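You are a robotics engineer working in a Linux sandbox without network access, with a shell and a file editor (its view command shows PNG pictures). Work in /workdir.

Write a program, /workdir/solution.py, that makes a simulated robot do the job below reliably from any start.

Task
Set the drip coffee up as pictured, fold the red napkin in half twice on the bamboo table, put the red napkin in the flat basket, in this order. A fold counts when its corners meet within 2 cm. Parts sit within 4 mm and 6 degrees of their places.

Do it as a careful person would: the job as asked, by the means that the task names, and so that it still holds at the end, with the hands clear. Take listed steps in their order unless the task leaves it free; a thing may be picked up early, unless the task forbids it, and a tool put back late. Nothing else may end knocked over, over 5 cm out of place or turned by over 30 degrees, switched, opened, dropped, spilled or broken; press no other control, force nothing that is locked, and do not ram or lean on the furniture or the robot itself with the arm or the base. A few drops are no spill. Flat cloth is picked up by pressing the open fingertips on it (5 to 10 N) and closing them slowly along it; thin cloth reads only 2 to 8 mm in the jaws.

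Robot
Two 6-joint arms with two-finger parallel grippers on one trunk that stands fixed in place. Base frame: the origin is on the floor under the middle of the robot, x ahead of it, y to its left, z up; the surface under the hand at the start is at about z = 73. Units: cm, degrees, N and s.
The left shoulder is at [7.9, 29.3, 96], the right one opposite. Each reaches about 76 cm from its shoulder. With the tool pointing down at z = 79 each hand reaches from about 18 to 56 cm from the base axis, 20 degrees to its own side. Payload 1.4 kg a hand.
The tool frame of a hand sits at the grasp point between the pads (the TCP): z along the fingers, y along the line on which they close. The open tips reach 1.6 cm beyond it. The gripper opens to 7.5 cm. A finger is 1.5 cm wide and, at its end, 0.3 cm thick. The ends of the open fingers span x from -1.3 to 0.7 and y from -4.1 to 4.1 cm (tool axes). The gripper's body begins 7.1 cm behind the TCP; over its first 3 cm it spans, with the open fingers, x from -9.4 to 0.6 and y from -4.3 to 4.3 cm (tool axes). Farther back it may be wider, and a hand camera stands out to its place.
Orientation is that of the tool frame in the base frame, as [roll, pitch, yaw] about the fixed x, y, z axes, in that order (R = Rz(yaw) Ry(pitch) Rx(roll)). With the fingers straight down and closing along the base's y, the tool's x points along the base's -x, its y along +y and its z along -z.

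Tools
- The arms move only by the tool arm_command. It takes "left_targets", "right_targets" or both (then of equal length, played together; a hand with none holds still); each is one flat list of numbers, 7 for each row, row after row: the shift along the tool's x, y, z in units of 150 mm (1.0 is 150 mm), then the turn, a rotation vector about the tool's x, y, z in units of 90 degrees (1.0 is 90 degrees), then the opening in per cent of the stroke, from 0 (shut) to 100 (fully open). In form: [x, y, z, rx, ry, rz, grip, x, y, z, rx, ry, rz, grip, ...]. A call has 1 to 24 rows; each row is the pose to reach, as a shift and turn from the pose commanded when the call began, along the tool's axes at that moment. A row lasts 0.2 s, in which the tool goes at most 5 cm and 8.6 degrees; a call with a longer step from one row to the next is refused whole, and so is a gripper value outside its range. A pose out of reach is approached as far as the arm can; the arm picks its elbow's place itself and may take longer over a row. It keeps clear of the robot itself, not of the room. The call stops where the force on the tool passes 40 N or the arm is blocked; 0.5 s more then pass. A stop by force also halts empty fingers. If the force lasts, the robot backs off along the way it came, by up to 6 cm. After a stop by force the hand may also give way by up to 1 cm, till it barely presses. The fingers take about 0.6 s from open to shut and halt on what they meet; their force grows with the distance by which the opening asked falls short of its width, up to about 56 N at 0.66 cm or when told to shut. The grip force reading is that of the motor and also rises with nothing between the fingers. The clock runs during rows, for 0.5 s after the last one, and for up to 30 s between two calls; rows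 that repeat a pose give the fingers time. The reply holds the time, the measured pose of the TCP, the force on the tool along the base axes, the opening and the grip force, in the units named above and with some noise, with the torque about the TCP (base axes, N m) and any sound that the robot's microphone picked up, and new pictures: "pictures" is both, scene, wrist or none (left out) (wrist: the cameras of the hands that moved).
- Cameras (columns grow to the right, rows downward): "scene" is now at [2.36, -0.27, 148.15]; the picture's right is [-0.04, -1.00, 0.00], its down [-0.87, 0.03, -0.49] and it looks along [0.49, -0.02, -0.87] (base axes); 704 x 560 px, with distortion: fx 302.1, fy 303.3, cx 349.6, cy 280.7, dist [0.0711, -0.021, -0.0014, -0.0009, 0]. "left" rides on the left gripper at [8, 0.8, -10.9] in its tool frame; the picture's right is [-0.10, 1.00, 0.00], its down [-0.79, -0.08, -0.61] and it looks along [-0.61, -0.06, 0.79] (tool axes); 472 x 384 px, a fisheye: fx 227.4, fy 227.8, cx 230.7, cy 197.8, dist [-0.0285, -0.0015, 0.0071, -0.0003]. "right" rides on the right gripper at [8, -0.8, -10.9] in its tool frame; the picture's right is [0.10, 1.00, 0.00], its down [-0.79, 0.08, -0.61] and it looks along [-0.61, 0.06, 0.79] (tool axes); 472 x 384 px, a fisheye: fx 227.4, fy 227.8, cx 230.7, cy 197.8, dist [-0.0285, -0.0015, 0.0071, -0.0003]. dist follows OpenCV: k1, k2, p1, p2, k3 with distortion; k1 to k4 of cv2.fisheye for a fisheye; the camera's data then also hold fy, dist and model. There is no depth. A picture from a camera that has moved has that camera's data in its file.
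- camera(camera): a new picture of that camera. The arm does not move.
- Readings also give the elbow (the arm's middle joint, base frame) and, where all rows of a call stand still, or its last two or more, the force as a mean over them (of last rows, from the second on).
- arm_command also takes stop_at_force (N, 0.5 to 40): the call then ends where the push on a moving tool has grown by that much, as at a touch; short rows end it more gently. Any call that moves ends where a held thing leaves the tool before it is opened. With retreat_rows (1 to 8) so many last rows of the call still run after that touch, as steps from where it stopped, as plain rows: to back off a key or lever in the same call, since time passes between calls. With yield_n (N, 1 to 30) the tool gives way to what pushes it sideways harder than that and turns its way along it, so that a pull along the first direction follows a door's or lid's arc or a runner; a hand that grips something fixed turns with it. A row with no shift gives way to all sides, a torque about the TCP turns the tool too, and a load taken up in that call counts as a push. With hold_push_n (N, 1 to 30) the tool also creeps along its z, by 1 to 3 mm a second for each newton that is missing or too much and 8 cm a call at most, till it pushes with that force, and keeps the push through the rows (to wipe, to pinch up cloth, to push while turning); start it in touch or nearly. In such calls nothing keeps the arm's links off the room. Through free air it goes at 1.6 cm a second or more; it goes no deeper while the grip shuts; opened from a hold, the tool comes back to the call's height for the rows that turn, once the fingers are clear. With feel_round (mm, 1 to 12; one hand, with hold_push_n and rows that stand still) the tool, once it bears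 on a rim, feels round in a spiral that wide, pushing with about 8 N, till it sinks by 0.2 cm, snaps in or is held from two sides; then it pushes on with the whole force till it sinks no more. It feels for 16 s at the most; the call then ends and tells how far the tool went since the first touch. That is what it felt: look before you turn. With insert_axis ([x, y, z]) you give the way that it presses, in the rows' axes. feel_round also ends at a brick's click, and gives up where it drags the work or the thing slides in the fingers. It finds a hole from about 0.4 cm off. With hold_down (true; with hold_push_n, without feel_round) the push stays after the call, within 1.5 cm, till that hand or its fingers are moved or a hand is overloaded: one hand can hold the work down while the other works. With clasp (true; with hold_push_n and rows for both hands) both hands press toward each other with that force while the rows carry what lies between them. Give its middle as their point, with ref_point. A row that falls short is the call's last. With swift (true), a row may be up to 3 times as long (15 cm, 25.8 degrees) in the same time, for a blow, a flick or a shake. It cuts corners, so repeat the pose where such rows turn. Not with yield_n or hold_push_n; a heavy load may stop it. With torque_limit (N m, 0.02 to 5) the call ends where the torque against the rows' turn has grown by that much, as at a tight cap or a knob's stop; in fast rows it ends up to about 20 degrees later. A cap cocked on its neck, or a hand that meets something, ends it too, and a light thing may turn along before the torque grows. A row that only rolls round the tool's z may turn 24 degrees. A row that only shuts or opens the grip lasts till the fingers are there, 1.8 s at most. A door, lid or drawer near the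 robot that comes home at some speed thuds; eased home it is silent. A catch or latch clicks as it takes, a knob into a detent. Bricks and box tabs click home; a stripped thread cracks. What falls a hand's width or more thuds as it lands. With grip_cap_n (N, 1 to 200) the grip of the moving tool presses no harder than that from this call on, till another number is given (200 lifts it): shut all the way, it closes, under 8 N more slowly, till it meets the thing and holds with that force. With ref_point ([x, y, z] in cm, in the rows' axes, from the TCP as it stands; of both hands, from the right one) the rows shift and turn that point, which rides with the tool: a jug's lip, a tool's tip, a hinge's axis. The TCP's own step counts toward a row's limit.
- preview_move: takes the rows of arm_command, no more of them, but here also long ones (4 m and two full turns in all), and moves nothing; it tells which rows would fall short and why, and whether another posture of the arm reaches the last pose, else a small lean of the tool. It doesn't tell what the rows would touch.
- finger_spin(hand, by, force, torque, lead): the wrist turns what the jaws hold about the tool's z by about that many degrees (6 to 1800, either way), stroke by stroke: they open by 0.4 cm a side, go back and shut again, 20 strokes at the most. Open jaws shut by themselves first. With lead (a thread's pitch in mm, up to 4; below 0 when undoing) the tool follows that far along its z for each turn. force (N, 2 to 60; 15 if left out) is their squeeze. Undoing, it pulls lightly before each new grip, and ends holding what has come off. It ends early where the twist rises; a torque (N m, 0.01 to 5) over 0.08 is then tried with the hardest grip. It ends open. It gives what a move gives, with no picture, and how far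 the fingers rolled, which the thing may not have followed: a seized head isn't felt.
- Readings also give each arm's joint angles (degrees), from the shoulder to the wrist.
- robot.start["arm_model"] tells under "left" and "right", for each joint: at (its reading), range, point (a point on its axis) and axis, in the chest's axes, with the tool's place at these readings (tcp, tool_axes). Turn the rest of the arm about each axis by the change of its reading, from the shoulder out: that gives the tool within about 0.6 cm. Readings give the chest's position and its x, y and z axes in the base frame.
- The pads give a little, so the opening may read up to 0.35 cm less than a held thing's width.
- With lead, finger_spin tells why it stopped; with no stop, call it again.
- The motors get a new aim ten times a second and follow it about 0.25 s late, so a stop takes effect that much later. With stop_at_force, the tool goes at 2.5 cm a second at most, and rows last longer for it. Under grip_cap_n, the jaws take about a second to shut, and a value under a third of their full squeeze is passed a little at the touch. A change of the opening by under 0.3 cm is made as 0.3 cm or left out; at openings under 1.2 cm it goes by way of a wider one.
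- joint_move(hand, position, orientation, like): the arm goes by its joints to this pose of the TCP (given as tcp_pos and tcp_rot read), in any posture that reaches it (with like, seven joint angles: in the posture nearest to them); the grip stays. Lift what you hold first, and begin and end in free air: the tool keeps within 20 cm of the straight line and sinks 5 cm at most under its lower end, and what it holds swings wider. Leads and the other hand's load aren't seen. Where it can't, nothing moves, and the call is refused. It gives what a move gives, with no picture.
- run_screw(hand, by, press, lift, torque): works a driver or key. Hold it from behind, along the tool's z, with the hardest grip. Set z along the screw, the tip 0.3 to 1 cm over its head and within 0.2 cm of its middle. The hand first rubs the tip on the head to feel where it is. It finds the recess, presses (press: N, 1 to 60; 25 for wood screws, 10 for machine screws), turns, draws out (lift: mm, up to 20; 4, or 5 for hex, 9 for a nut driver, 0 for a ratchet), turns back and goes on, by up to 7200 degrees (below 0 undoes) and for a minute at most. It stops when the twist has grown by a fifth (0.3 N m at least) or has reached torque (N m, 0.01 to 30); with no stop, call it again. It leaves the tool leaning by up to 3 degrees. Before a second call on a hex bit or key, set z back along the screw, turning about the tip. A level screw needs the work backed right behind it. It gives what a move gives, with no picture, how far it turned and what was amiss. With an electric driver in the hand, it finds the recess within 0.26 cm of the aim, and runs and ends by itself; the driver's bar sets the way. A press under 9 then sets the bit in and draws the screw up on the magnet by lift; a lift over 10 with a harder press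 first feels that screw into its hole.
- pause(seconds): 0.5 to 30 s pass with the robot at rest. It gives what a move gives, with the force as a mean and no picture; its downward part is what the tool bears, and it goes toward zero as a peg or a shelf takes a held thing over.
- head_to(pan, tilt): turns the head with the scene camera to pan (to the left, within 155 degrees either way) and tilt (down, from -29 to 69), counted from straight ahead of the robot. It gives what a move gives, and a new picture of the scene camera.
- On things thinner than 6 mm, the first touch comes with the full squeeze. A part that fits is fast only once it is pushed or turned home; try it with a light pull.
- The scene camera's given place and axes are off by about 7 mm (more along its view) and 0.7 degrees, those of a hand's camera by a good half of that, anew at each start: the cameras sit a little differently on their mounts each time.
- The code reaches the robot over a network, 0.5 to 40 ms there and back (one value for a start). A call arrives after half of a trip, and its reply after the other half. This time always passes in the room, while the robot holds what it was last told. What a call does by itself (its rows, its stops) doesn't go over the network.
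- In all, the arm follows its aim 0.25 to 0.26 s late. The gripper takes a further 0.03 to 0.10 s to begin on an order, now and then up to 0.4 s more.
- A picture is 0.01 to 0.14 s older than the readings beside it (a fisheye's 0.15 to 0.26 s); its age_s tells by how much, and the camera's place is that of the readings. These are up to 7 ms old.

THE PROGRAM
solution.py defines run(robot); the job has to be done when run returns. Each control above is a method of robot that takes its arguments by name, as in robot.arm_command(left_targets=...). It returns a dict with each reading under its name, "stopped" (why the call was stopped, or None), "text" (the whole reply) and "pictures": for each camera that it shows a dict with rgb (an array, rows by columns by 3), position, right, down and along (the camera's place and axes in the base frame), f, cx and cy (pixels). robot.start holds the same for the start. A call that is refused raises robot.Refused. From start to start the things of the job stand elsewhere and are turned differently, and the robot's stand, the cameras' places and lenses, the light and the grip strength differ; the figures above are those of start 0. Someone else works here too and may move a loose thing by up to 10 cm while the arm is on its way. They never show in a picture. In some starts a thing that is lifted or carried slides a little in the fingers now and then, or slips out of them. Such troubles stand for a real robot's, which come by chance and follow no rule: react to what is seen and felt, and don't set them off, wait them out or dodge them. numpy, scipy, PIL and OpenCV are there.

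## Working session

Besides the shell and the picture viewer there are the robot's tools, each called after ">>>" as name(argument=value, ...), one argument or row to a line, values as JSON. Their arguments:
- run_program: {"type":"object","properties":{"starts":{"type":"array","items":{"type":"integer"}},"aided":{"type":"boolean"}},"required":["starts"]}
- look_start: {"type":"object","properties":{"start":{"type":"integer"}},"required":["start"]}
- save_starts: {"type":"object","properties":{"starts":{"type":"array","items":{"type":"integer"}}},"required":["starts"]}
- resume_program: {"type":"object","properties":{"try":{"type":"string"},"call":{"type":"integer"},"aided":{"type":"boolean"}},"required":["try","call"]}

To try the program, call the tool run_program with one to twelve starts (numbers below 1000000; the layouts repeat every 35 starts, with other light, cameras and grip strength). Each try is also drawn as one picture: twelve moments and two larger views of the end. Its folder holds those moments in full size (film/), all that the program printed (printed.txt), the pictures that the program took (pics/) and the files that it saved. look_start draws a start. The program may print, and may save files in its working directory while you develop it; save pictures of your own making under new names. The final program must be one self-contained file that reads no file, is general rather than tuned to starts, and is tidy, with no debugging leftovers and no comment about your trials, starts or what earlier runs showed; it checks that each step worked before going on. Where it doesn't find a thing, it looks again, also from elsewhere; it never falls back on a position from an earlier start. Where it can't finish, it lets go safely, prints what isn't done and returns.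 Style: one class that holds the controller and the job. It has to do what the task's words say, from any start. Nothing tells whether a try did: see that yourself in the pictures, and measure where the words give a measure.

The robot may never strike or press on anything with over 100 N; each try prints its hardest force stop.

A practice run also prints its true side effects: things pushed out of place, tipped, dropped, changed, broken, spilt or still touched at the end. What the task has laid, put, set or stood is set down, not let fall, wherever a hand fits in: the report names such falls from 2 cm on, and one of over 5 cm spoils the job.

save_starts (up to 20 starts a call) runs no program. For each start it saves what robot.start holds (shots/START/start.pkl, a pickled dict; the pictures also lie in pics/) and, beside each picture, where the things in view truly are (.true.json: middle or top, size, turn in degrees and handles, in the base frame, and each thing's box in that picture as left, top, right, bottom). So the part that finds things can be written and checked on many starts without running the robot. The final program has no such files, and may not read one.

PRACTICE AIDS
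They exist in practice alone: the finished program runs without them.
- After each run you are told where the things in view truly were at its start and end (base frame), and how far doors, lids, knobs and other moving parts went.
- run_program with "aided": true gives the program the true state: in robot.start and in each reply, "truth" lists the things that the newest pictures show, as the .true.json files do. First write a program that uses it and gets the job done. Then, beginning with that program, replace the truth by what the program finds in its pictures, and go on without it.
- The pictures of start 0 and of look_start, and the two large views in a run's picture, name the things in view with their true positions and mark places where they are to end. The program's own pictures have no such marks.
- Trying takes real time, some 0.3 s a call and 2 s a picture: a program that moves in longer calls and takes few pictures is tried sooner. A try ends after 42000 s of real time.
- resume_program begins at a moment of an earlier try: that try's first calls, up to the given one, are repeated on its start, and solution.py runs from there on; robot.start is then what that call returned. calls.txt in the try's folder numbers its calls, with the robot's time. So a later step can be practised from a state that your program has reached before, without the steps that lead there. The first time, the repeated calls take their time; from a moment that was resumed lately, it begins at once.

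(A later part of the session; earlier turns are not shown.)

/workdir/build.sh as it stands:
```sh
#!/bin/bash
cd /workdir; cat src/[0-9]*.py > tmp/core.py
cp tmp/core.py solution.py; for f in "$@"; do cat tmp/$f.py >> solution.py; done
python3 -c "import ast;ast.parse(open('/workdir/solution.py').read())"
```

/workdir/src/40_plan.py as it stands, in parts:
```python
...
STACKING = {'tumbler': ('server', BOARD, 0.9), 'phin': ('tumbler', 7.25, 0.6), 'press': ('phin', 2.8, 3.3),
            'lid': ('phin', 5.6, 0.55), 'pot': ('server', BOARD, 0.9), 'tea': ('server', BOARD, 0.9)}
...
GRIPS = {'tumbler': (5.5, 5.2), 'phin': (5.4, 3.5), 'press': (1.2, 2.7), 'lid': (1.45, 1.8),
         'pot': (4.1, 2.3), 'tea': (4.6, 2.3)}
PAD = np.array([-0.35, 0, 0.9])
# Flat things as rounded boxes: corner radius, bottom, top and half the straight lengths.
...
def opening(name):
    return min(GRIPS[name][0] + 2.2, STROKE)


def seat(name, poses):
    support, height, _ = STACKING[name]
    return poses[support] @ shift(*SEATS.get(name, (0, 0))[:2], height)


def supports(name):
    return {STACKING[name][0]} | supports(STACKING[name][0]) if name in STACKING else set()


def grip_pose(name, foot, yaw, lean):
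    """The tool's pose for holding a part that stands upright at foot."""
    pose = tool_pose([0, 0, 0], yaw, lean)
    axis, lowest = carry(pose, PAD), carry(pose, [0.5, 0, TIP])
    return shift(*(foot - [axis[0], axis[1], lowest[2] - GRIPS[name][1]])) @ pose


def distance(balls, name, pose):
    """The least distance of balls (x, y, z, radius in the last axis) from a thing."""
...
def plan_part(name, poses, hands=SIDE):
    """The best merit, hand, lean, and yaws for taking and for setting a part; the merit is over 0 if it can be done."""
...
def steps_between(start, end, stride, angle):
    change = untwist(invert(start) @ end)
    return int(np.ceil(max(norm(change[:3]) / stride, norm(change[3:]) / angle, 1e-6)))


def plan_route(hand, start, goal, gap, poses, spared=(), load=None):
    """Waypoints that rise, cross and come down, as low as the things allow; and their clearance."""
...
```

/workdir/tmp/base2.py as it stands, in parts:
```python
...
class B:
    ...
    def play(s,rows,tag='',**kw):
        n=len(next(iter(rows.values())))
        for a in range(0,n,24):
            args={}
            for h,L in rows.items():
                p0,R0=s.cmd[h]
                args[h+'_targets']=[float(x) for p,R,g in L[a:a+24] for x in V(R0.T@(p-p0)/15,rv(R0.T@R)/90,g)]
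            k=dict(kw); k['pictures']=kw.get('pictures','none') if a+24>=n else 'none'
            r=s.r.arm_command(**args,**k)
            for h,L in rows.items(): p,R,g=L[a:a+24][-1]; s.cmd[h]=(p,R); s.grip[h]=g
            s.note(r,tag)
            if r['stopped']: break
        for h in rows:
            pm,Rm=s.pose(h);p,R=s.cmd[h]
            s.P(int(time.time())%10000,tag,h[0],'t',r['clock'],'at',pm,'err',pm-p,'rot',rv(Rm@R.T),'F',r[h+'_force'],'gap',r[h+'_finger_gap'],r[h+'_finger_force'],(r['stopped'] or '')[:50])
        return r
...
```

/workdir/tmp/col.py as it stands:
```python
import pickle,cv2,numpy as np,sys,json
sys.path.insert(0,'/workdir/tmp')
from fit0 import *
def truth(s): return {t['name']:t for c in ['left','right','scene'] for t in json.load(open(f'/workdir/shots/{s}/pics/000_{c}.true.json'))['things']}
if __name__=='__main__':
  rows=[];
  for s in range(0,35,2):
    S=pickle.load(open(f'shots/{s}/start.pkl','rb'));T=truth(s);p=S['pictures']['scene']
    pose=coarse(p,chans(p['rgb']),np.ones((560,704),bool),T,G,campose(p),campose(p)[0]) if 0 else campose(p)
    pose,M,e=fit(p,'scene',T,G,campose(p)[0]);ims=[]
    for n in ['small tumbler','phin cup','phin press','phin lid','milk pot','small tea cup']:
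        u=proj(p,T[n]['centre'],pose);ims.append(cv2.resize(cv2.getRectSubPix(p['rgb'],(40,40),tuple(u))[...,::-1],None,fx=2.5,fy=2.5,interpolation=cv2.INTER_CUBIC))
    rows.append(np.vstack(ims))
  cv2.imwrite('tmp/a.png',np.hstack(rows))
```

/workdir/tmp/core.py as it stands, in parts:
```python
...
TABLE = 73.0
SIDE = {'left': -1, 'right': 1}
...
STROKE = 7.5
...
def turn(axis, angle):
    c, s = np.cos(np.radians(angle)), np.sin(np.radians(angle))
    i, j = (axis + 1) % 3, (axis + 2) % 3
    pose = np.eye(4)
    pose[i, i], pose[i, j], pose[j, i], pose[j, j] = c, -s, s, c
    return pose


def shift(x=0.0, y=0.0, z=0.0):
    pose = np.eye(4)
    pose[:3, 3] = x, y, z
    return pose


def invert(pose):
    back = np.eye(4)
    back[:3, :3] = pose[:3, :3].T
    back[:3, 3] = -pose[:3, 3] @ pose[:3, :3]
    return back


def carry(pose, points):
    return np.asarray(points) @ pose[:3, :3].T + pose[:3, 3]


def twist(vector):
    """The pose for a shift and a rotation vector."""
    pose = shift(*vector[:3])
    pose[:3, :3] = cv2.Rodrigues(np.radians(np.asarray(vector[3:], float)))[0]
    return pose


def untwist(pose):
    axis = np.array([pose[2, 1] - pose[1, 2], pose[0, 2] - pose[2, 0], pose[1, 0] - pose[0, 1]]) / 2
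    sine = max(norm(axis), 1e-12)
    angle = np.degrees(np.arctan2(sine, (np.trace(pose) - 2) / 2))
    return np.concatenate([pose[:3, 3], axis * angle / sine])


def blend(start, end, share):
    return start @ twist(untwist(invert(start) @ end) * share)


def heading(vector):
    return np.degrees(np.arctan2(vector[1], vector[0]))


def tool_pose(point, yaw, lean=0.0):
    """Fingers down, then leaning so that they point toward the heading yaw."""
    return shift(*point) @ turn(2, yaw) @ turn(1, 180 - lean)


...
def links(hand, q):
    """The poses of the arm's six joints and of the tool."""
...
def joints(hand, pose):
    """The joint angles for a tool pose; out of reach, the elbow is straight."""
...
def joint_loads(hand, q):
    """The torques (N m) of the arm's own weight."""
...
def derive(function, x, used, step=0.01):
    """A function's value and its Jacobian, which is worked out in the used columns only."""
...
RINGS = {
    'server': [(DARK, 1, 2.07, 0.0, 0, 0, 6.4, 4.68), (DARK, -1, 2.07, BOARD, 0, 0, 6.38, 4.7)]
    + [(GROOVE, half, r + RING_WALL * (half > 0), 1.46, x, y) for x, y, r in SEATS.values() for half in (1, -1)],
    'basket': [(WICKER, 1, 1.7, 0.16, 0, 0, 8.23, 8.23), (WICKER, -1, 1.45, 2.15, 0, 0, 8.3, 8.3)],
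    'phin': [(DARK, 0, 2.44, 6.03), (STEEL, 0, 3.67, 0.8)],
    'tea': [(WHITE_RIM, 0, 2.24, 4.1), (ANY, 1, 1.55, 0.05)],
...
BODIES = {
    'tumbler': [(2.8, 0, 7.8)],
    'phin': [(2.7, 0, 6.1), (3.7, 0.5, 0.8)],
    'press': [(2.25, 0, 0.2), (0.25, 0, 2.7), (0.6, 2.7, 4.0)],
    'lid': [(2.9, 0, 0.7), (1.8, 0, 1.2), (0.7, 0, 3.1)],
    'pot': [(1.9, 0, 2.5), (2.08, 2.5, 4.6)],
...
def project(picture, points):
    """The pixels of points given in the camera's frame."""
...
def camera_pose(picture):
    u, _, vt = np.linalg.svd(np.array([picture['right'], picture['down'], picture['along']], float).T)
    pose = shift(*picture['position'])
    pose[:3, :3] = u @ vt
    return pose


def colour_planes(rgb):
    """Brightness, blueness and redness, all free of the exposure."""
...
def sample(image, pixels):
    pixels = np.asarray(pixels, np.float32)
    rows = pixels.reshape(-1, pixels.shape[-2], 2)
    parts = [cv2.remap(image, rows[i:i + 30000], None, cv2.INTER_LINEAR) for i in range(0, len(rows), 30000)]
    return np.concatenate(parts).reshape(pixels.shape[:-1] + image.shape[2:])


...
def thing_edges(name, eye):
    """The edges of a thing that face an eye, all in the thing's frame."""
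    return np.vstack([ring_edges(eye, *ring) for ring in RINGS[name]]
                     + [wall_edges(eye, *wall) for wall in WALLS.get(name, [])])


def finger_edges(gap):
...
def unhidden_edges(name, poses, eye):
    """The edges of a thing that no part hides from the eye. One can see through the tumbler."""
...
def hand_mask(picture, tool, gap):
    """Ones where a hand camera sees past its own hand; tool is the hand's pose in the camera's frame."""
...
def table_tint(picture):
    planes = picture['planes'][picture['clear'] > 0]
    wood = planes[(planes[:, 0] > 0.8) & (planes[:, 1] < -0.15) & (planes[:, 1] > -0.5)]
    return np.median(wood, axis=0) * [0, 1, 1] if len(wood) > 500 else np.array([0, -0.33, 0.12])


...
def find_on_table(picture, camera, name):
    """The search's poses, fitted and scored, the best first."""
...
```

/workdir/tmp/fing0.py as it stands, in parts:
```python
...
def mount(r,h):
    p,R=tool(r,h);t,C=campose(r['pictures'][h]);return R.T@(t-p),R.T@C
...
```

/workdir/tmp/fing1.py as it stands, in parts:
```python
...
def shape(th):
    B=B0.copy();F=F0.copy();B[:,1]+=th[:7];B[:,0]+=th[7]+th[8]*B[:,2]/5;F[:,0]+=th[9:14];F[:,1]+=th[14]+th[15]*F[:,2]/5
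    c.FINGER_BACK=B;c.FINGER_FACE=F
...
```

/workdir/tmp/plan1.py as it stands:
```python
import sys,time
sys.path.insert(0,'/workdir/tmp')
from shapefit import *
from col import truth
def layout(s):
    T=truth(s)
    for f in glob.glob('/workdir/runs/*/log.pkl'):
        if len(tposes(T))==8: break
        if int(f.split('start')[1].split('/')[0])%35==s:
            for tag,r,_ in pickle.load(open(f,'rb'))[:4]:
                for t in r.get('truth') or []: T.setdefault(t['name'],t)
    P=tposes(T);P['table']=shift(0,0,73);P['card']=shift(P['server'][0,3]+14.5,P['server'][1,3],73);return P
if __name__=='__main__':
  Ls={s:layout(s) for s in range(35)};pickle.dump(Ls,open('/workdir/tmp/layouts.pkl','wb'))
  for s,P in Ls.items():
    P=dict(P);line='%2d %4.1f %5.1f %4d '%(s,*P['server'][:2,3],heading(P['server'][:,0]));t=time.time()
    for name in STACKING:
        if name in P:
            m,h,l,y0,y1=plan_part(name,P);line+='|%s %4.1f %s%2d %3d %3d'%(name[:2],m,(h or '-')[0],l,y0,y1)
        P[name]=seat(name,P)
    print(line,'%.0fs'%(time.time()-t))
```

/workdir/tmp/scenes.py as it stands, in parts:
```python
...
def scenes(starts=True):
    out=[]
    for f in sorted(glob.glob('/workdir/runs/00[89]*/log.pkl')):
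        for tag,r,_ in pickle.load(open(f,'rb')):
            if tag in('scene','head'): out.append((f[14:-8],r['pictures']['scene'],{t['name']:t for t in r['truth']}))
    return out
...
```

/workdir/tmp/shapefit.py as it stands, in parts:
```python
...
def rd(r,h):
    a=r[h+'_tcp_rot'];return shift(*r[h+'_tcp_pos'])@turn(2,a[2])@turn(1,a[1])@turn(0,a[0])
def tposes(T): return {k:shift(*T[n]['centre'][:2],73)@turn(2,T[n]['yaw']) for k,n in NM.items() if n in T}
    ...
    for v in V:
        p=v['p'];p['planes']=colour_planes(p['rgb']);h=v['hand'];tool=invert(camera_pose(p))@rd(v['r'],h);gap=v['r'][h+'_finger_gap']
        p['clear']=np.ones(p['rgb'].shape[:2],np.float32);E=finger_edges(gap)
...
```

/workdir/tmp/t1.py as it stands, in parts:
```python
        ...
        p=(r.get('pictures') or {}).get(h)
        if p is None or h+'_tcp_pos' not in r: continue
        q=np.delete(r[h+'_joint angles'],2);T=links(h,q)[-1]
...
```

```bash
cd /workdir
cat > src/50_class.py <<'E'


# ---------------------------------------------------------------- the controller and the job

# The filter's blocks of six numbers, each with its mean and standard deviation at the start. A joint's
# error is an offset, a sag under its load, a lag behind its last motion, and a play that any move renews.
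ARM_ERRORS = {'offset': ([0] * 6, [1.5, 1.5, 1.5, 2, 2, 3]),
              'sag': ([0, 0.03, 0.1, 0.8, 0.8, 0], [0, 0.12, 0.25, 0.7, 0.7, 0.2]),
              'lag': ([0.12, 0.03, 0.03, 0, 0.05, 0.05], [0.06, 0.05, 0.06, 0.06, 0.07, 0.05]),
              'play': ([0] * 6, [0.07, 0.08, 0.1, 0.2, 0.25, 0.15]),
              'mount': ([0] * 6, [0.25, 0.25, 0.45, 0.4, 0.4, 0.4])}
BLOCKS = {'scene': ([0] * 6, [0.7, 0.7, 1.0, 0.7, 0.7, 0.7]), 'glance': ([0] * 6, [0.08] * 6),
          **{(hand, kind): prior for hand in SIDE for kind, prior in ARM_ERRORS.items()},
          **{name: ([0] * 6, [0] * 6) for name in RINGS}}
SLOT = {key: slice(6 * i, 6 * i + 6) for i, key in enumerate(BLOCKS)}
# The share of a thing's edges that a picture has to show for it to count as seen.
SEEN = {'server': 0.6, 'phin': 0.5, 'lid': 0.55, 'tea': 0.5, 'press': 0.5, 'pot': 0.45, 'tumbler': 0.4, 'basket': 0.45}


class Trouble(Exception):
    """A step that could not be done."""


class Job:
    def __init__(self, robot):
        self.robot, self.reading = robot, robot.start
        self.x = np.concatenate([mean for mean, _ in BLOCKS.values()]).astype(float)
        self.spread = np.diag(np.concatenate([sigma for _, sigma in BLOCKS.values()]) ** 2)
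        self.anchor, self.holder, self.fixtures, self.missed = {}, {}, {'table': shift(z=TABLE)}, set()
        self.aim = {hand: self.read(hand) for hand in SIDE}
        self.gap = {hand: self.reading[hand + '_finger_gap'] for hand in SIDE}
        self.q = {hand: joints(hand, self.read(hand)) for hand in SIDE}
        self.loads = {hand: joint_loads(hand, self.q[hand]) for hand in SIDE}
        self.sense = {hand: np.zeros(6) for hand in SIDE}
        self.mount = {hand: invert(self.read(hand)) @ camera_pose(robot.start['pictures'][hand]) for hand in SIDE}
        self.pictures = {}

    # ------------------------------------------------------------ the belief

    def read(self, hand):
        roll, pitch, yaw = self.reading[hand + '_tcp_rot']
        return shift(*self.reading[hand + '_tcp_pos']) @ turn(2, yaw) @ turn(1, pitch) @ turn(0, roll)

    def joint_errors(self, hand, x, loads):
        offset, sag, lag, play = (x[SLOT[hand, kind]] for kind in ('offset', 'sag', 'lag', 'play'))
        return offset + sag * loads - lag * self.sense[hand] + play

    def tool(self, hand, x=None):
        """Where the hand truly is."""
        x = self.x if x is None else x
        return links(hand, self.q[hand] + self.joint_errors(hand, x, self.loads[hand]))[-1]

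    def reading_for(self, hand, pose):
        """What the hand reads when it truly is at pose."""
        q = joints(hand, pose)
        return links(hand, q - self.joint_errors(hand, self.x, joint_loads(hand, q)))[-1]

    def eye(self, camera, x=None):
        x = self.x if x is None else x
        if camera == 'scene':
            return self.pictures['scene']['pose'] @ twist(x[SLOT['scene']] + x[SLOT['glance']])
        return self.tool(camera, x) @ self.mount[camera] @ twist(x[SLOT[camera, 'mount']])

    def pose(self, name, x=None):
        x = self.x if x is None else x
        local = self.anchor[name] @ twist(x[SLOT[name]])
        return self.tool(self.holder[name], x) @ local if self.holder.get(name) else local

    def poses(self):
        return {**self.fixtures, **{name: self.pose(name) for name in self.anchor}}

    def columns(self, *owners):
        """The filter's entries that belong to these things, hands or cameras."""
        owners += ('glance',) * ('scene' in owners) + tuple(self.holder.get(owner) for owner in owners)
        return [i for key, slot in SLOT.items() if (key if isinstance(key, str) else key[0]) in owners
                for i in range(slot.start, slot.stop)]

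    def learn(self, miss, *owners):
        """Updates the filter with the knowledge that miss(x) is a standard normal error."""
        prior = self.x
        for _ in range(3):
            value, slope = derive(miss, self.x, self.columns(*owners))
            gain = np.linalg.solve(slope @ self.spread @ slope.T + np.eye(len(value)), slope @ self.spread).T
            before, self.x = self.x, prior - gain @ (value - slope @ (self.x - prior))
            if abs(self.x - before).max() < 0.3:
                break
        rest = np.eye(len(prior)) - gain @ slope
        self.spread = rest @ self.spread @ rest.T + gain @ gain.T

    def forget(self, key, kept, sigma):
        """Keeps only a share of what is known of a block, and adds new doubt."""
        slot, kept = SLOT[key], np.broadcast_to(kept, 6)
        self.x[slot] *= kept
        self.spread[slot] *= kept[:, None]
        self.spread[:, slot] *= kept
        self.spread[slot, slot] += np.diag(np.square(sigma))

    def put(self, name, pose, sigma):
        self.anchor[name], self.holder[name] = pose, None
        self.forget(name, 0, sigma)

    def loosen(self, name, slide, angle):
        """Allows for a thing's having moved: over its support, or between the pads."""
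        if self.holder[name]:
            lever = invert(self.anchor[name]) @ shift(*PAD)
            slope = derive(lambda v: untwist(lever @ twist(v) @ invert(lever)), np.zeros(6), range(6))[1]
            slope *= [slide, 0.005, slide, angle / 10, angle, angle / 10]
            self.spread[SLOT[name], SLOT[name]] += slope @ slope.T
        else:
            self.forget(name, 1, [slide, slide, 0, 0, 0, angle])

    def hand_over(self, name, holder):
        """Lets a thing ride with a hand from now on, or with none."""
        def local(x):
            return (invert(self.tool(holder, x)) if holder else np.eye(4)) @ self.pose(name, x)

        anchor, change = local(self.x), np.eye(len(self.x))
        change[SLOT[name]] = derive(lambda x: untwist(invert(anchor) @ local(x)), self.x, self.columns(name, holder))[1]
        self.spread = change @ self.spread @ change.T
        self.x[SLOT[name]] = 0
        self.anchor[name], self.holder[name] = anchor, holder

    def note(self, reply):
        self.reading = reply
        for hand in SIDE:
            q = joints(hand, self.read(hand))
            moved, self.q[hand] = q - self.q[hand], q
            if abs(moved).max() > 0.12:
                self.loads[hand] = joint_loads(hand, q)
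                self.sense[hand] = np.clip(self.sense[hand] + moved / 0.2, -1, 1)
                kept = np.exp(-abs(moved) / 1.0 - 0.1)
                self.forget((hand, 'play'), kept, np.sqrt(1 - kept ** 2) * ARM_ERRORS['play'][1])
                self.forget((hand, 'offset'), 1, np.full(6, 0.015 * np.sqrt(abs(moved).max())))
                for name in (name for name, holder in self.holder.items() if holder == hand):
                    self.loosen(name, 0.02 + 0.003 * abs(moved).max(), 0.2 + 0.03 * abs(moved).max())

    # ------------------------------------------------------------ looking

    def develop(self, camera, picture):
        picture = self.pictures[camera] = dict(picture, planes=colour_planes(picture['rgb']))
        if camera == 'scene':
            picture.update(pose=camera_pose(picture), clear=np.ones(picture['planes'].shape[:2], np.float32))
            self.forget('glance', 0, BLOCKS['glance'][1])
        else:
            tool = invert(self.eye(camera)) @ self.tool(camera)
            picture['clear'] = hand_mask(picture, tool, self.reading[camera + '_finger_gap'])
        picture['tint'] = table_tint(picture)
        return picture

    def register(self, picture, relative, edges_at, enough, *owners):
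        """Fits edges whose pose in the camera's frame is relative(x), and learns from them if enough are found."""
        guess = relative(self.x)
        slope = derive(lambda x: untwist(invert(guess) @ relative(x)), self.x, self.columns(*owners))[1]
        pose, share, evidence = fit_edges(picture, guess, slope @ self.spread @ slope.T, edges_at)
        if share >= enough:
            self.learn(lambda x: evidence[0] @ untwist(invert(pose) @ relative(x)) - evidence[1], *owners)
        return share >= enough

    def see_fingers(self, hand, picture):
        """Learns from the fingers' outline how the camera sits on the hand."""
        picture = dict(picture, planes=colour_planes(picture['rgb']), clear=np.ones(picture['rgb'].shape[:2], 'f4'))
        edges = finger_edges(self.reading[hand + '_finger_gap'])
        return self.register(picture, lambda x: invert(self.mount[hand] @ twist(x[SLOT[hand, 'mount']])),
                             lambda _: edges, 0.6, hand)

    def see(self, camera, name):
        """Looks for a thing in a camera's last picture: True if seen, False if it isn't there, None if unsure."""
        picture, eye, poses = self.pictures[camera], self.eye(camera), self.poses()

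        def edges_at(pose):
            edges = unhidden_edges(name, {**poses, name: eye @ pose}, eye[:3, 3])
            if len(edges) == 0:
                return edges
            return edges[sample(picture['clear'], project(picture, carry(pose, edges[:, :3]))) > 0.9]

        def relative(x):
            return invert(self.eye(camera, x)) @ self.pose(name, x)

        guess = relative(self.x)
        shown, whole = len(edges_at(guess)), len(thing_edges(name, invert(guess)[:3, 3]))
        if shown < max(10, 0.3 * whole):
            return None
        if self.register(picture, relative, edges_at, SEEN[name], camera, name):
            return True
        if shown < 0.6 * whole and not self.holder[name]:
            return None
        spread = self.spread.copy()
        self.loosen(name, 0.8, 6)
        if self.register(picture, relative, edges_at, SEEN[name] + 0.1, camera, name):
            return True
        self.spread = spread
        return False

    def observe(self, camera, picture):
        """Updates the belief from a picture, and returns the things that it showed."""
        self.develop(camera, picture)
        results = {name: self.see(camera, name) for name in SEEN if name in self.anchor}
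        self.seen = {name for name, result in results.items() if result}
        self.missed = self.missed - self.seen | {name for name, result in results.items() if result is False}
        return self.seen

    def survey(self):
        """Parks the hands and finds with the scene camera what is not where it was thought to be."""
        for pan, tilt, aside in ((-6, 58, 0), (-14, 62, 5), (4, 54, 8)):
            for hand in SIDE:
                self.park(hand, aside)
            self.note(self.robot.head_to(pan=pan, tilt=tilt))
            seen = self.observe('scene', self.reading['pictures']['scene'])
            lost = [name for name in SEEN if name not in seen and name not in self.placed and not self.holder.get(name)]
            for name in list(lost):
                others = {other: self.pose(other) for other in self.anchor if other not in lost}
                for score, pose in find_on_table(self.pictures['scene'], self.eye('scene'), name):
                    middle = np.append(carry(pose, [0, 0, 0.6]), 1.0)
                    if score > 0.22 and all(distance(middle, *other) > 0 for other in others.items()):
                        self.put(name, pose, [1, 1, 0.02, 0.1, 0.1, 3])
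                        self.see('scene', name)
                        self.missed.discard(name)
                        lost.remove(name)
                        break
            if not lost:
                return
        raise Trouble('not found: ' + ', '.join(lost))

    # ------------------------------------------------------------ moving

    def play(self, rows, look=False, **options):
        """Sends rows of (commanded pose, opening in cm) for one or both hands."""
        count = len(next(iter(rows.values())))
        for first in range(0, count, 24):
            targets = {}
            for hand, line in rows.items():
                back = invert(self.aim[hand])
                targets[hand + '_targets'] = [
                    float(value) for pose, gap in line[first:first + 24]
                    for value in (*untwist(back @ pose) / np.repeat([15, 90], 3), np.clip(100 * gap / STROKE, 0, 100))]
            last = first + 24 >= count
            self.note(self.robot.arm_command(pictures='wrist' if look and last else 'none', **targets, **options))
            for hand, line in rows.items():
                self.aim[hand], self.gap[hand] = line[first:first + 24][-1]
                if self.reading['stopped']:
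                    self.aim[hand] = self.read(hand)
            if self.reading['stopped']:
                return False
        for hand in rows if look else []:
            self.observe(hand, self.reading['pictures'][hand])
        return True

    def glide(self, ways, gap=None, speed=3.0, look=False, rest=0, **options):
        """Moves hands together through commanded poses, easing into and out of each."""
        rows = {hand: [] for hand in ways}
        for leg in range(len(next(iter(ways.values())))):
            ends = {hand: ([self.aim[hand]] + way)[leg:leg + 2] for hand, way in ways.items()}
            if all(abs(a - b).max() < 1e-3 for a, b in ends.values()):
                continue
            cruise = max(steps_between(a, b, speed, 2.7 * speed) for a, b in ends.values())
            pace = np.minimum(1, (np.minimum(np.arange(cruise + 2), np.arange(cruise + 2)[::-1]) + 1) / 3)
            pace = pace if cruise > 1 else np.ones(1)
            for hand, (a, b) in ends.items():
                rows[hand] += [blend(a, b, share) for share in np.cumsum(pace) / pace.sum()]
        for hand, line in rows.items():
            line += [ways[hand][-1]] * max(rest, 2 * look, len(line) == 0)
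        return self.play({hand: [(pose, self.gap[hand] if gap is None else gap) for pose in line]
                          for hand, line in rows.items()}, look, **options)

    def go(self, hand, *poses, **options):
        """Moves a hand through true poses."""
        return self.glide({hand: [self.reading_for(hand, pose) for pose in poses]}, **options)

    def nudge(self, hand, pose, **options):
        """Corrects a hand by what it lacks of a true pose nearby, so that friction is made up for."""
        aim = self.aim[hand] @ invert(self.tool(hand)) @ pose
        lead = untwist(invert(self.reading_for(hand, pose)) @ aim)
        lead *= np.repeat([min(1, 1.0 / (norm(lead[:3]) + 1e-9)), min(1, 1.0 / (norm(lead[3:]) + 1e-9))], 3)
        return self.glide({hand: [self.reading_for(hand, pose) @ twist(lead)]}, **{'speed': 0.7, **options})

    def load(self, hand):
        for name, holder in self.holder.items():
            if holder == hand:
                return name, invert(self.tool(hand)) @ self.pose(name)
        return None

    def travel(self, hand, goal, spared=(), **options):
        """Takes a hand to a true pose, over whatever stands between."""
        gap = max(self.reading[hand + '_finger_gap'], options.get('gap') or 0)
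        way, _ = plan_route(hand, self.tool(hand), goal, gap, self.poses(), spared, self.load(hand))
        if not self.go(hand, *way, **options):
            raise Trouble('the arm met something on its way')

    def park(self, hand, aside=0):
        goal = tool_pose([22 - aside / 2, -(41 + aside) * SIDE[hand], 100], -20 * SIDE[hand])
        if norm((self.tool(hand) - goal)[:3, 3]) > 3.5:
            self.travel(hand, goal)

    def fingers(self, hand, gap, rows=3, **options):
        line = [(self.aim[hand], value) for value in np.linspace(self.reading[hand + '_finger_gap'], gap, rows + 1)[1:]]
        return self.play({hand: line + line[-1:] * 2}, **options)
E
cat > src/60_coffee.py <<'E'

    # ------------------------------------------------------------ the coffee

    def off_seat(self, name):
        """A part's distance from its place, level and in height, and its tilt."""
        miss = invert(seat(name, self.poses())) @ self.pose(name)
        return norm(miss[:2, 3]), miss[2, 3], np.degrees(np.arccos(min(miss[2, 2], 1)))

    def take(self, name):
        """Grips a part and lifts it; returns the hand and the yaw for setting it down, or None if it has to be tried again."""
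        merit, hand, lean, yaw, yaw_down = plan_part(name, self.poses())
        if merit < 0:
            raise Trouble(f'no room to handle the {name}')
        self.park('left' if hand == 'right' else 'right')

        def grip(rise=0.0):
            return shift(z=rise) @ grip_pose(name, self.pose(name)[:3, 3], yaw, lean)

        above = BODIES[name][-1][2] - GRIPS[name][1] + 3
        planned = self.pose(name)[:3, 3]
        self.travel(hand, grip(above), gap=opening(name), look=True)
        if name not in self.seen or norm(self.pose(name)[:3, 3] - planned) > 2.5:
            return None
        self.go(hand, grip(above), grip(0.3), speed=1.5, look=True)
        for _ in range(4):
            if name in self.seen and norm((self.tool(hand) - grip())[:3, 3]) < 0.15:
                break
            self.nudge(hand, grip(), look=True)
        if name not in self.seen:
            return None
        self.fingers(hand, GRIPS[name][0] + 0.5, 2, grip_cap_n=GRIP_FORCE)
        self.fingers(hand, 0, 1, grip_cap_n=GRIP_FORCE)
        if abs(self.reading[hand + '_finger_gap'] - GRIPS[name][0]) > 0.6:
            self.fingers(hand, opening(name))
            return None
        self.forget(name, 1, [0.15, 0.15, 0.03, 1.5, 1.5, 0])
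        self.learn(lambda x: self.between_pads(hand, name, x), hand, name)
        self.hand_over(name, hand)
        self.go(hand, shift(z=STACKING[name][2] + 1.0) @ self.tool(hand), speed=1.0, look=True)
        return hand, yaw_down

    def between_pads(self, hand, name, x):
        held = invert(self.tool(hand, x)) @ self.pose(name, x)
        return np.array([carry(held, [0, 0, GRIPS[name][1] + 1])[1] / 0.06, held[1, 2] / np.radians(0.7)])

    def holds(self, hand, name):
        return abs(self.reading[hand + '_finger_gap'] - GRIPS[name][0]) < 0.7

    def set_down(self, name, hand, yaw):
        """Brings the held part to its place and lets go."""
        support, _, depth = STACKING[name]

        def over(rise):
            held = self.load(hand)[1]
            place = shift(*seat(name, self.poses())[:3, 3]) @ shift(z=rise)
            return place @ turn(2, yaw + 90 - heading(invert(held)[:2, 1])) @ invert(held)

        self.travel(hand, over(depth + 1.5), supports(name), speed=2.0, look=True)
        for attempt in range(3):
            self.go(hand, over(depth + 0.7), speed=0.7, look=True)
            for _ in range(6):
                level, height, _ = self.off_seat(name)
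                if level < 0.07 and height < depth + 0.45:
                    break
                self.nudge(hand, over(depth + 0.25), look=True)
            for _ in range(int(depth) + 6):
                height = self.off_seat(name)[1]
                if height < 0.1:
                    break
                self.nudge(hand, over(max(height - (0.45 if height > depth - 0.3 else 1.0), 0)), look=True)
            if self.off_seat(name)[1] < 0.25:
                break
        self.fingers(hand, GRIPS[name][0] + 0.5, 3)
        self.hand_over(name, None)
        self.forget(name, 1, [0.1, 0.1, 0.15, 1.5, 1.5, 0])
        self.fingers(hand, opening(name), 2, look=True)
        self.travel_up(hand, BODIES[name][-1][2] - GRIPS[name][1] + 1.5, look=True)

    def travel_up(self, hand, rise, **options):
        """Draws a hand back from a thing: upward, and toward the shoulder where the arm is stretched."""
        start = self.tool(hand)
        back = -start[:3, 2] * [1, 1, 0]
        self.go(hand, shift(*(back * rise * 0.7)) @ shift(z=rise) @ start, speed=1.5, **options)

    def set_up_coffee(self):
        for name in STACKING:
            for attempt in range(3):
                taken = self.take(name)
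                if taken:
                    self.set_down(name, *taken)
                    level, height, tilt = self.off_seat(name)
                    if level < 0.3 and abs(height) < 0.4 and tilt < 4:
                        self.placed.append(name)
                        break
                self.survey()
            else:
                raise Trouble(f'the {name} is not in its place')

    def run(self):
        self.placed = []
        for hand in SIDE:
            self.see_fingers(hand, self.robot.start['pictures'][hand])
        self.survey()
        self.fixtures['card'] = shift(*self.pose('server')[:3, 3]) @ shift(14.5)
        self.set_up_coffee()
        for hand in SIDE:
            self.park(hand)


def run(robot):
    Job(robot).run()
E
sed -i 's/^PAD = np.array(\[-0.35, 0, 0.9\])/PAD = np.array([-0.35, 0, 0.9])\nGRIP_FORCE = 25/' src/40_plan.py
cat > tmp/dbg.py <<'E'


# ======== DEBUG WRAPPER (development only)
import pickle, time, sys, traceback, copy
np.set_printoptions(precision=2, suppress=True, linewidth=220)
NM = {'server': 'coffee server', 'basket': 'flat basket', 'phin': 'phin cup', 'tea': 'small tea cup', 'pot': 'milk pot', 'lid': 'phin lid', 'press': 'phin press', 'tumbler': 'small tumbler'}
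_fit = fit_edges
SHARES = []
def fit_edges(*a):
    r = _fit(*a); SHARES.append(r[1]); return r
class Dbg(Job):
    def __init__(s, robot):
        s.f = open('out.txt', 'w'); s.pk = open('log.pkl', 'wb'); s.truth = {}; s.n = 0; s.nobs = 0; s.t0 = time.time()
        Job.__init__(s, robot); s.take_truth(robot.start)
    def P(s, *a): print(*a, file=s.f, flush=True)
    def take_truth(s, r):
        for t in r.get('truth') or []: s.truth[t['name']] = t
    def where(s): return '>'.join(f.name for f in traceback.extract_stack() if f.name in Job.__dict__ and f.name not in ('run', 'note', 'play', 'glide', 'set_up_coffee', 'observe', 'go'))[-40:]
    def state(s): return copy.deepcopy({k: v for k, v in s.__dict__.items() if k not in ('robot', 'f', 'pk', 'pictures', 'reading')} | {'reading': {k: v for k, v in s.reading.items() if k not in ('pictures', 'text')}})
    def note(s, r):
        s.n += 1; s.take_truth(r); Job.note(s, r)
    def play(s, rows, look=False, **o):
        ok = Job.play(s, rows, look, **o); r = s.reading
        for h in rows:
            s.P('#%d t%.0f w%.0f' % (s.n, r['clock'], time.time() - s.t0), s.where(), h[0], len(rows[h]), s.tool(h)[:3, 3], 'lag', (s.read(h) - s.aim[h])[:3, 3], 'F', r[h + '_force'], 'gap', r[h + '_finger_gap'], r[h + '_finger_force'], (r['stopped'] or '')[:70])
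        return ok
    def see(s, c, name):
        k = len(SHARES); r = Job.see(s, c, name)
        if SHARES[k:]: s.line += ' %s%s%s' % (name[:3], {True: ':', False: '!', None: '?'}[r], '/'.join('%d' % (100 * v) for v in SHARES[k:]))
        return r
    def observe(s, c, p):
        pickle.dump(dict(i=s.nobs, n=s.n, where=s.where(), cam=c, pic={k: v for k, v in p.items() if k != 'rgb'}, png=cv2.imencode('.png', p['rgb'])[1], state=s.state()), s.pk); s.pk.flush()
        s.line = ''; r = Job.observe(s, c, p); extra = ''
        for name in STACKING:
            if name in s.anchor and name not in s.placed and all(n in s.anchor for n in supports(name)):
                d = s.pose(name)[:3, 3] - seat(name, s.poses())[:3, 3]; extra = ' | %s off %s tilt %.1f' % (name, d, s.off_seat(name)[2])
                sup = STACKING[name][0]
                if NM[name] in s.truth and NM[sup] in s.truth:
                    def mid(n): return carry(s.pose(n), [0, 0, {'server': .95}.get(n) or max(b[2] for b in BODIES[n]) / 2])
                    extra += ' ERR %s ttilt %s' % (mid(name) - mid(sup) - np.subtract(s.truth[NM[name]]['centre'], s.truth[NM[sup]]['centre']), s.truth[NM[name]].get('tilt'))
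                break
        s.P('  obs%d' % s.nobs, c[0], s.line, extra); s.nobs += 1
        return r
def run(robot):
    j = Dbg(robot)
    try: j.run()
    except Exception:
        j.P(traceback.format_exc()); print(traceback.format_exc()[-300:])
    j.P('END', j.n, time.process_time())
E
./build.sh dbg
```

```text
(no output)
```

>>> run_program(
  starts=[6,14],
  aided=true,
)

```text
start 6: the program ran to its end; ended at 142 s after 68 calls; force stops 0; side effects: none; picture: runs/010_start6/film.png
truly, at the start (base frame, cm): coffee server middle [56.1, -22.8, 73.9], turned -94.0 degrees; small tumbler middle [38.5, -13.8, 76.9], turned -152.0 degrees; phin cup middle [31.0, -23.6, 76.0], turned -172.0 degrees; phin press middle [29.7, -13.2, 75.0], turned -174.0 degrees; phin lid middle [42.5, -23.5, 74.5], turned -86.0 degrees; milk pot middle [33.9, -31.6, 75.3], turned -95.0 degrees; small tea cup middle [42.5, -32.3, 75.1], turned -91.0 degrees; red napkin middle [45.2, 7.6, 73.0], its own corners [[29.3, 23.1, 73.1], [29.8, -7.2, 73.1], [60.2, -7.3, 73.1], [59.6, 23.0, 73.1]], 100% lying open; bamboo table top [60.0, 21.5, 73.0], turned -90.0 degrees; guest basket top [42.6, -47.4, 73.4], turned -85.0 degrees; flat basket middle [42.6, -47.4, 74.2], turned -85.0 degrees; coffee leaflet middle [75.3, -23.4, 86.3], turned -90.0 degrees
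truly, at the end (base frame, cm): coffee server middle [56.1, -22.8, 73.9], turned -94.0 degrees; small tumbler middle [56.2, -19.1, 78.5], turned -175.0 degrees; phin cup middle [31.0, -23.6, 76.0], turned -172.0 degrees; phin press middle [29.7, -13.2, 75.0], turned -174.0 degrees; phin lid middle [42.5, -23.5, 74.5], turned -86.0 degrees; milk pot middle [33.9, -31.6, 75.3], turned -95.0 degrees; small tea cup middle [42.5, -32.3, 75.1], turned -91.0 degrees; red napkin middle [45.2, 7.6, 73.0], its own corners [[29.3, 23.1, 73.1], [29.8, -7.2, 73.1], [60.2, -7.3, 73.1], [59.6, 23.0, 73.1]], 100% lying open; bamboo table top [60.0, 21.5, 73.0], turned -90.0 degrees; guest basket top [42.6, -47.4, 73.4], turned -85.0 degrees; flat basket middle [42.6, -47.4, 74.2], turned -85.0 degrees; teal t-shirt middle [51.6, 50.5, 73.2], its own corners (two of the hem, then the upper outer ends) [[29.7, 32.3, 73.2], [27.3, 65.5, 73.2], [61.3, 76.5, 73.3], [64.8, 26.2, 73.3]], the middle of its top edge [71.8, 52.0, 73.2], 100% lying open
", line 1065, in run
    try: j.run()
         ~~~~~^^
  File "solution.py", line 1013, in run
    self.set_up_coffee()
    ~~~~~~~~~~~~~~~~~~^^
  File "solution.py", line 1005, in set_up_coffee
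    raise Trouble(f'the {name} is not in its place')
<run_path>.Trouble: the tumbler is not in its place

start 14: the program ran to its end; ended at 91 s after 54 calls; force stops 0; side effects: none; picture: runs/010_start14/film.png
truly, at the start (base frame, cm): coffee server middle [59.5, -14.0, 73.9], turned -90.0 degrees; small tumbler middle [47.9, -6.4, 76.9], turned 82.0 degrees; phin cup middle [37.0, -13.8, 76.0], turned -106.0 degrees; phin press middle [39.7, -3.8, 75.0], turned -106.0 degrees; phin lid middle [47.8, -14.0, 74.5], turned -90.0 degrees; milk pot middle [32.9, -24.3, 75.3], turned 123.0 degrees; small tea cup middle [48.2, -22.9, 75.1], turned -89.0 degrees; red napkin middle [51.4, 17.6, 73.0], its own corners [[36.3, 33.9, 73.1], [35.2, 3.6, 73.1], [65.6, 2.0, 73.1], [66.6, 32.2, 73.1]], 100% lying open; bamboo table top [65.0, 31.5, 73.0], turned -90.0 degrees; guest basket top [51.1, -37.7, 73.4], turned -93.0 degrees; flat basket middle [51.1, -37.7, 74.2], turned -93.0 degrees
truly, at the end (base frame, cm): coffee server middle [59.5, -14.0, 73.9], turned -90.0 degrees; small tumbler middle [59.6, -10.3, 78.6], turned 73.0 degrees; phin cup middle [37.0, -13.8, 76.0], turned -106.0 degrees; phin press middle [39.7, -3.8, 75.0], turned -106.0 degrees; phin lid middle [47.8, -14.0, 74.5], turned -90.0 degrees; milk pot middle [32.9, -24.3, 75.3], turned 123.0 degrees; small tea cup middle [48.2, -22.9, 75.1], turned -89.0 degrees; red napkin middle [51.4, 17.6, 73.0], its own corners [[36.3, 33.9, 73.1], [35.2, 3.6, 73.1], [65.6, 2.0, 73.1], [66.6, 32.2, 73.1]], 100% lying open; bamboo table top [65.0, 31.5, 73.0], turned -90.0 degrees; guest basket top [51.1, -37.7, 73.4], turned -93.0 degrees; flat basket middle [51.1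, -37.7, 74.2], turned -93.0 degrees
solution.py", line 1013, in run
    self.set_up_coffee()
    ~~~~~~~~~~~~~~~~~~^^
  File "solution.py", line 1003, in set_up_coffee
    self.survey()
    ~~~~~~~~~~~^^
  File "solution.py", line 834, in survey
    raise Trouble('not found: ' + ', '.join(lost))
<run_path>.Trouble: not found: tumbler
```

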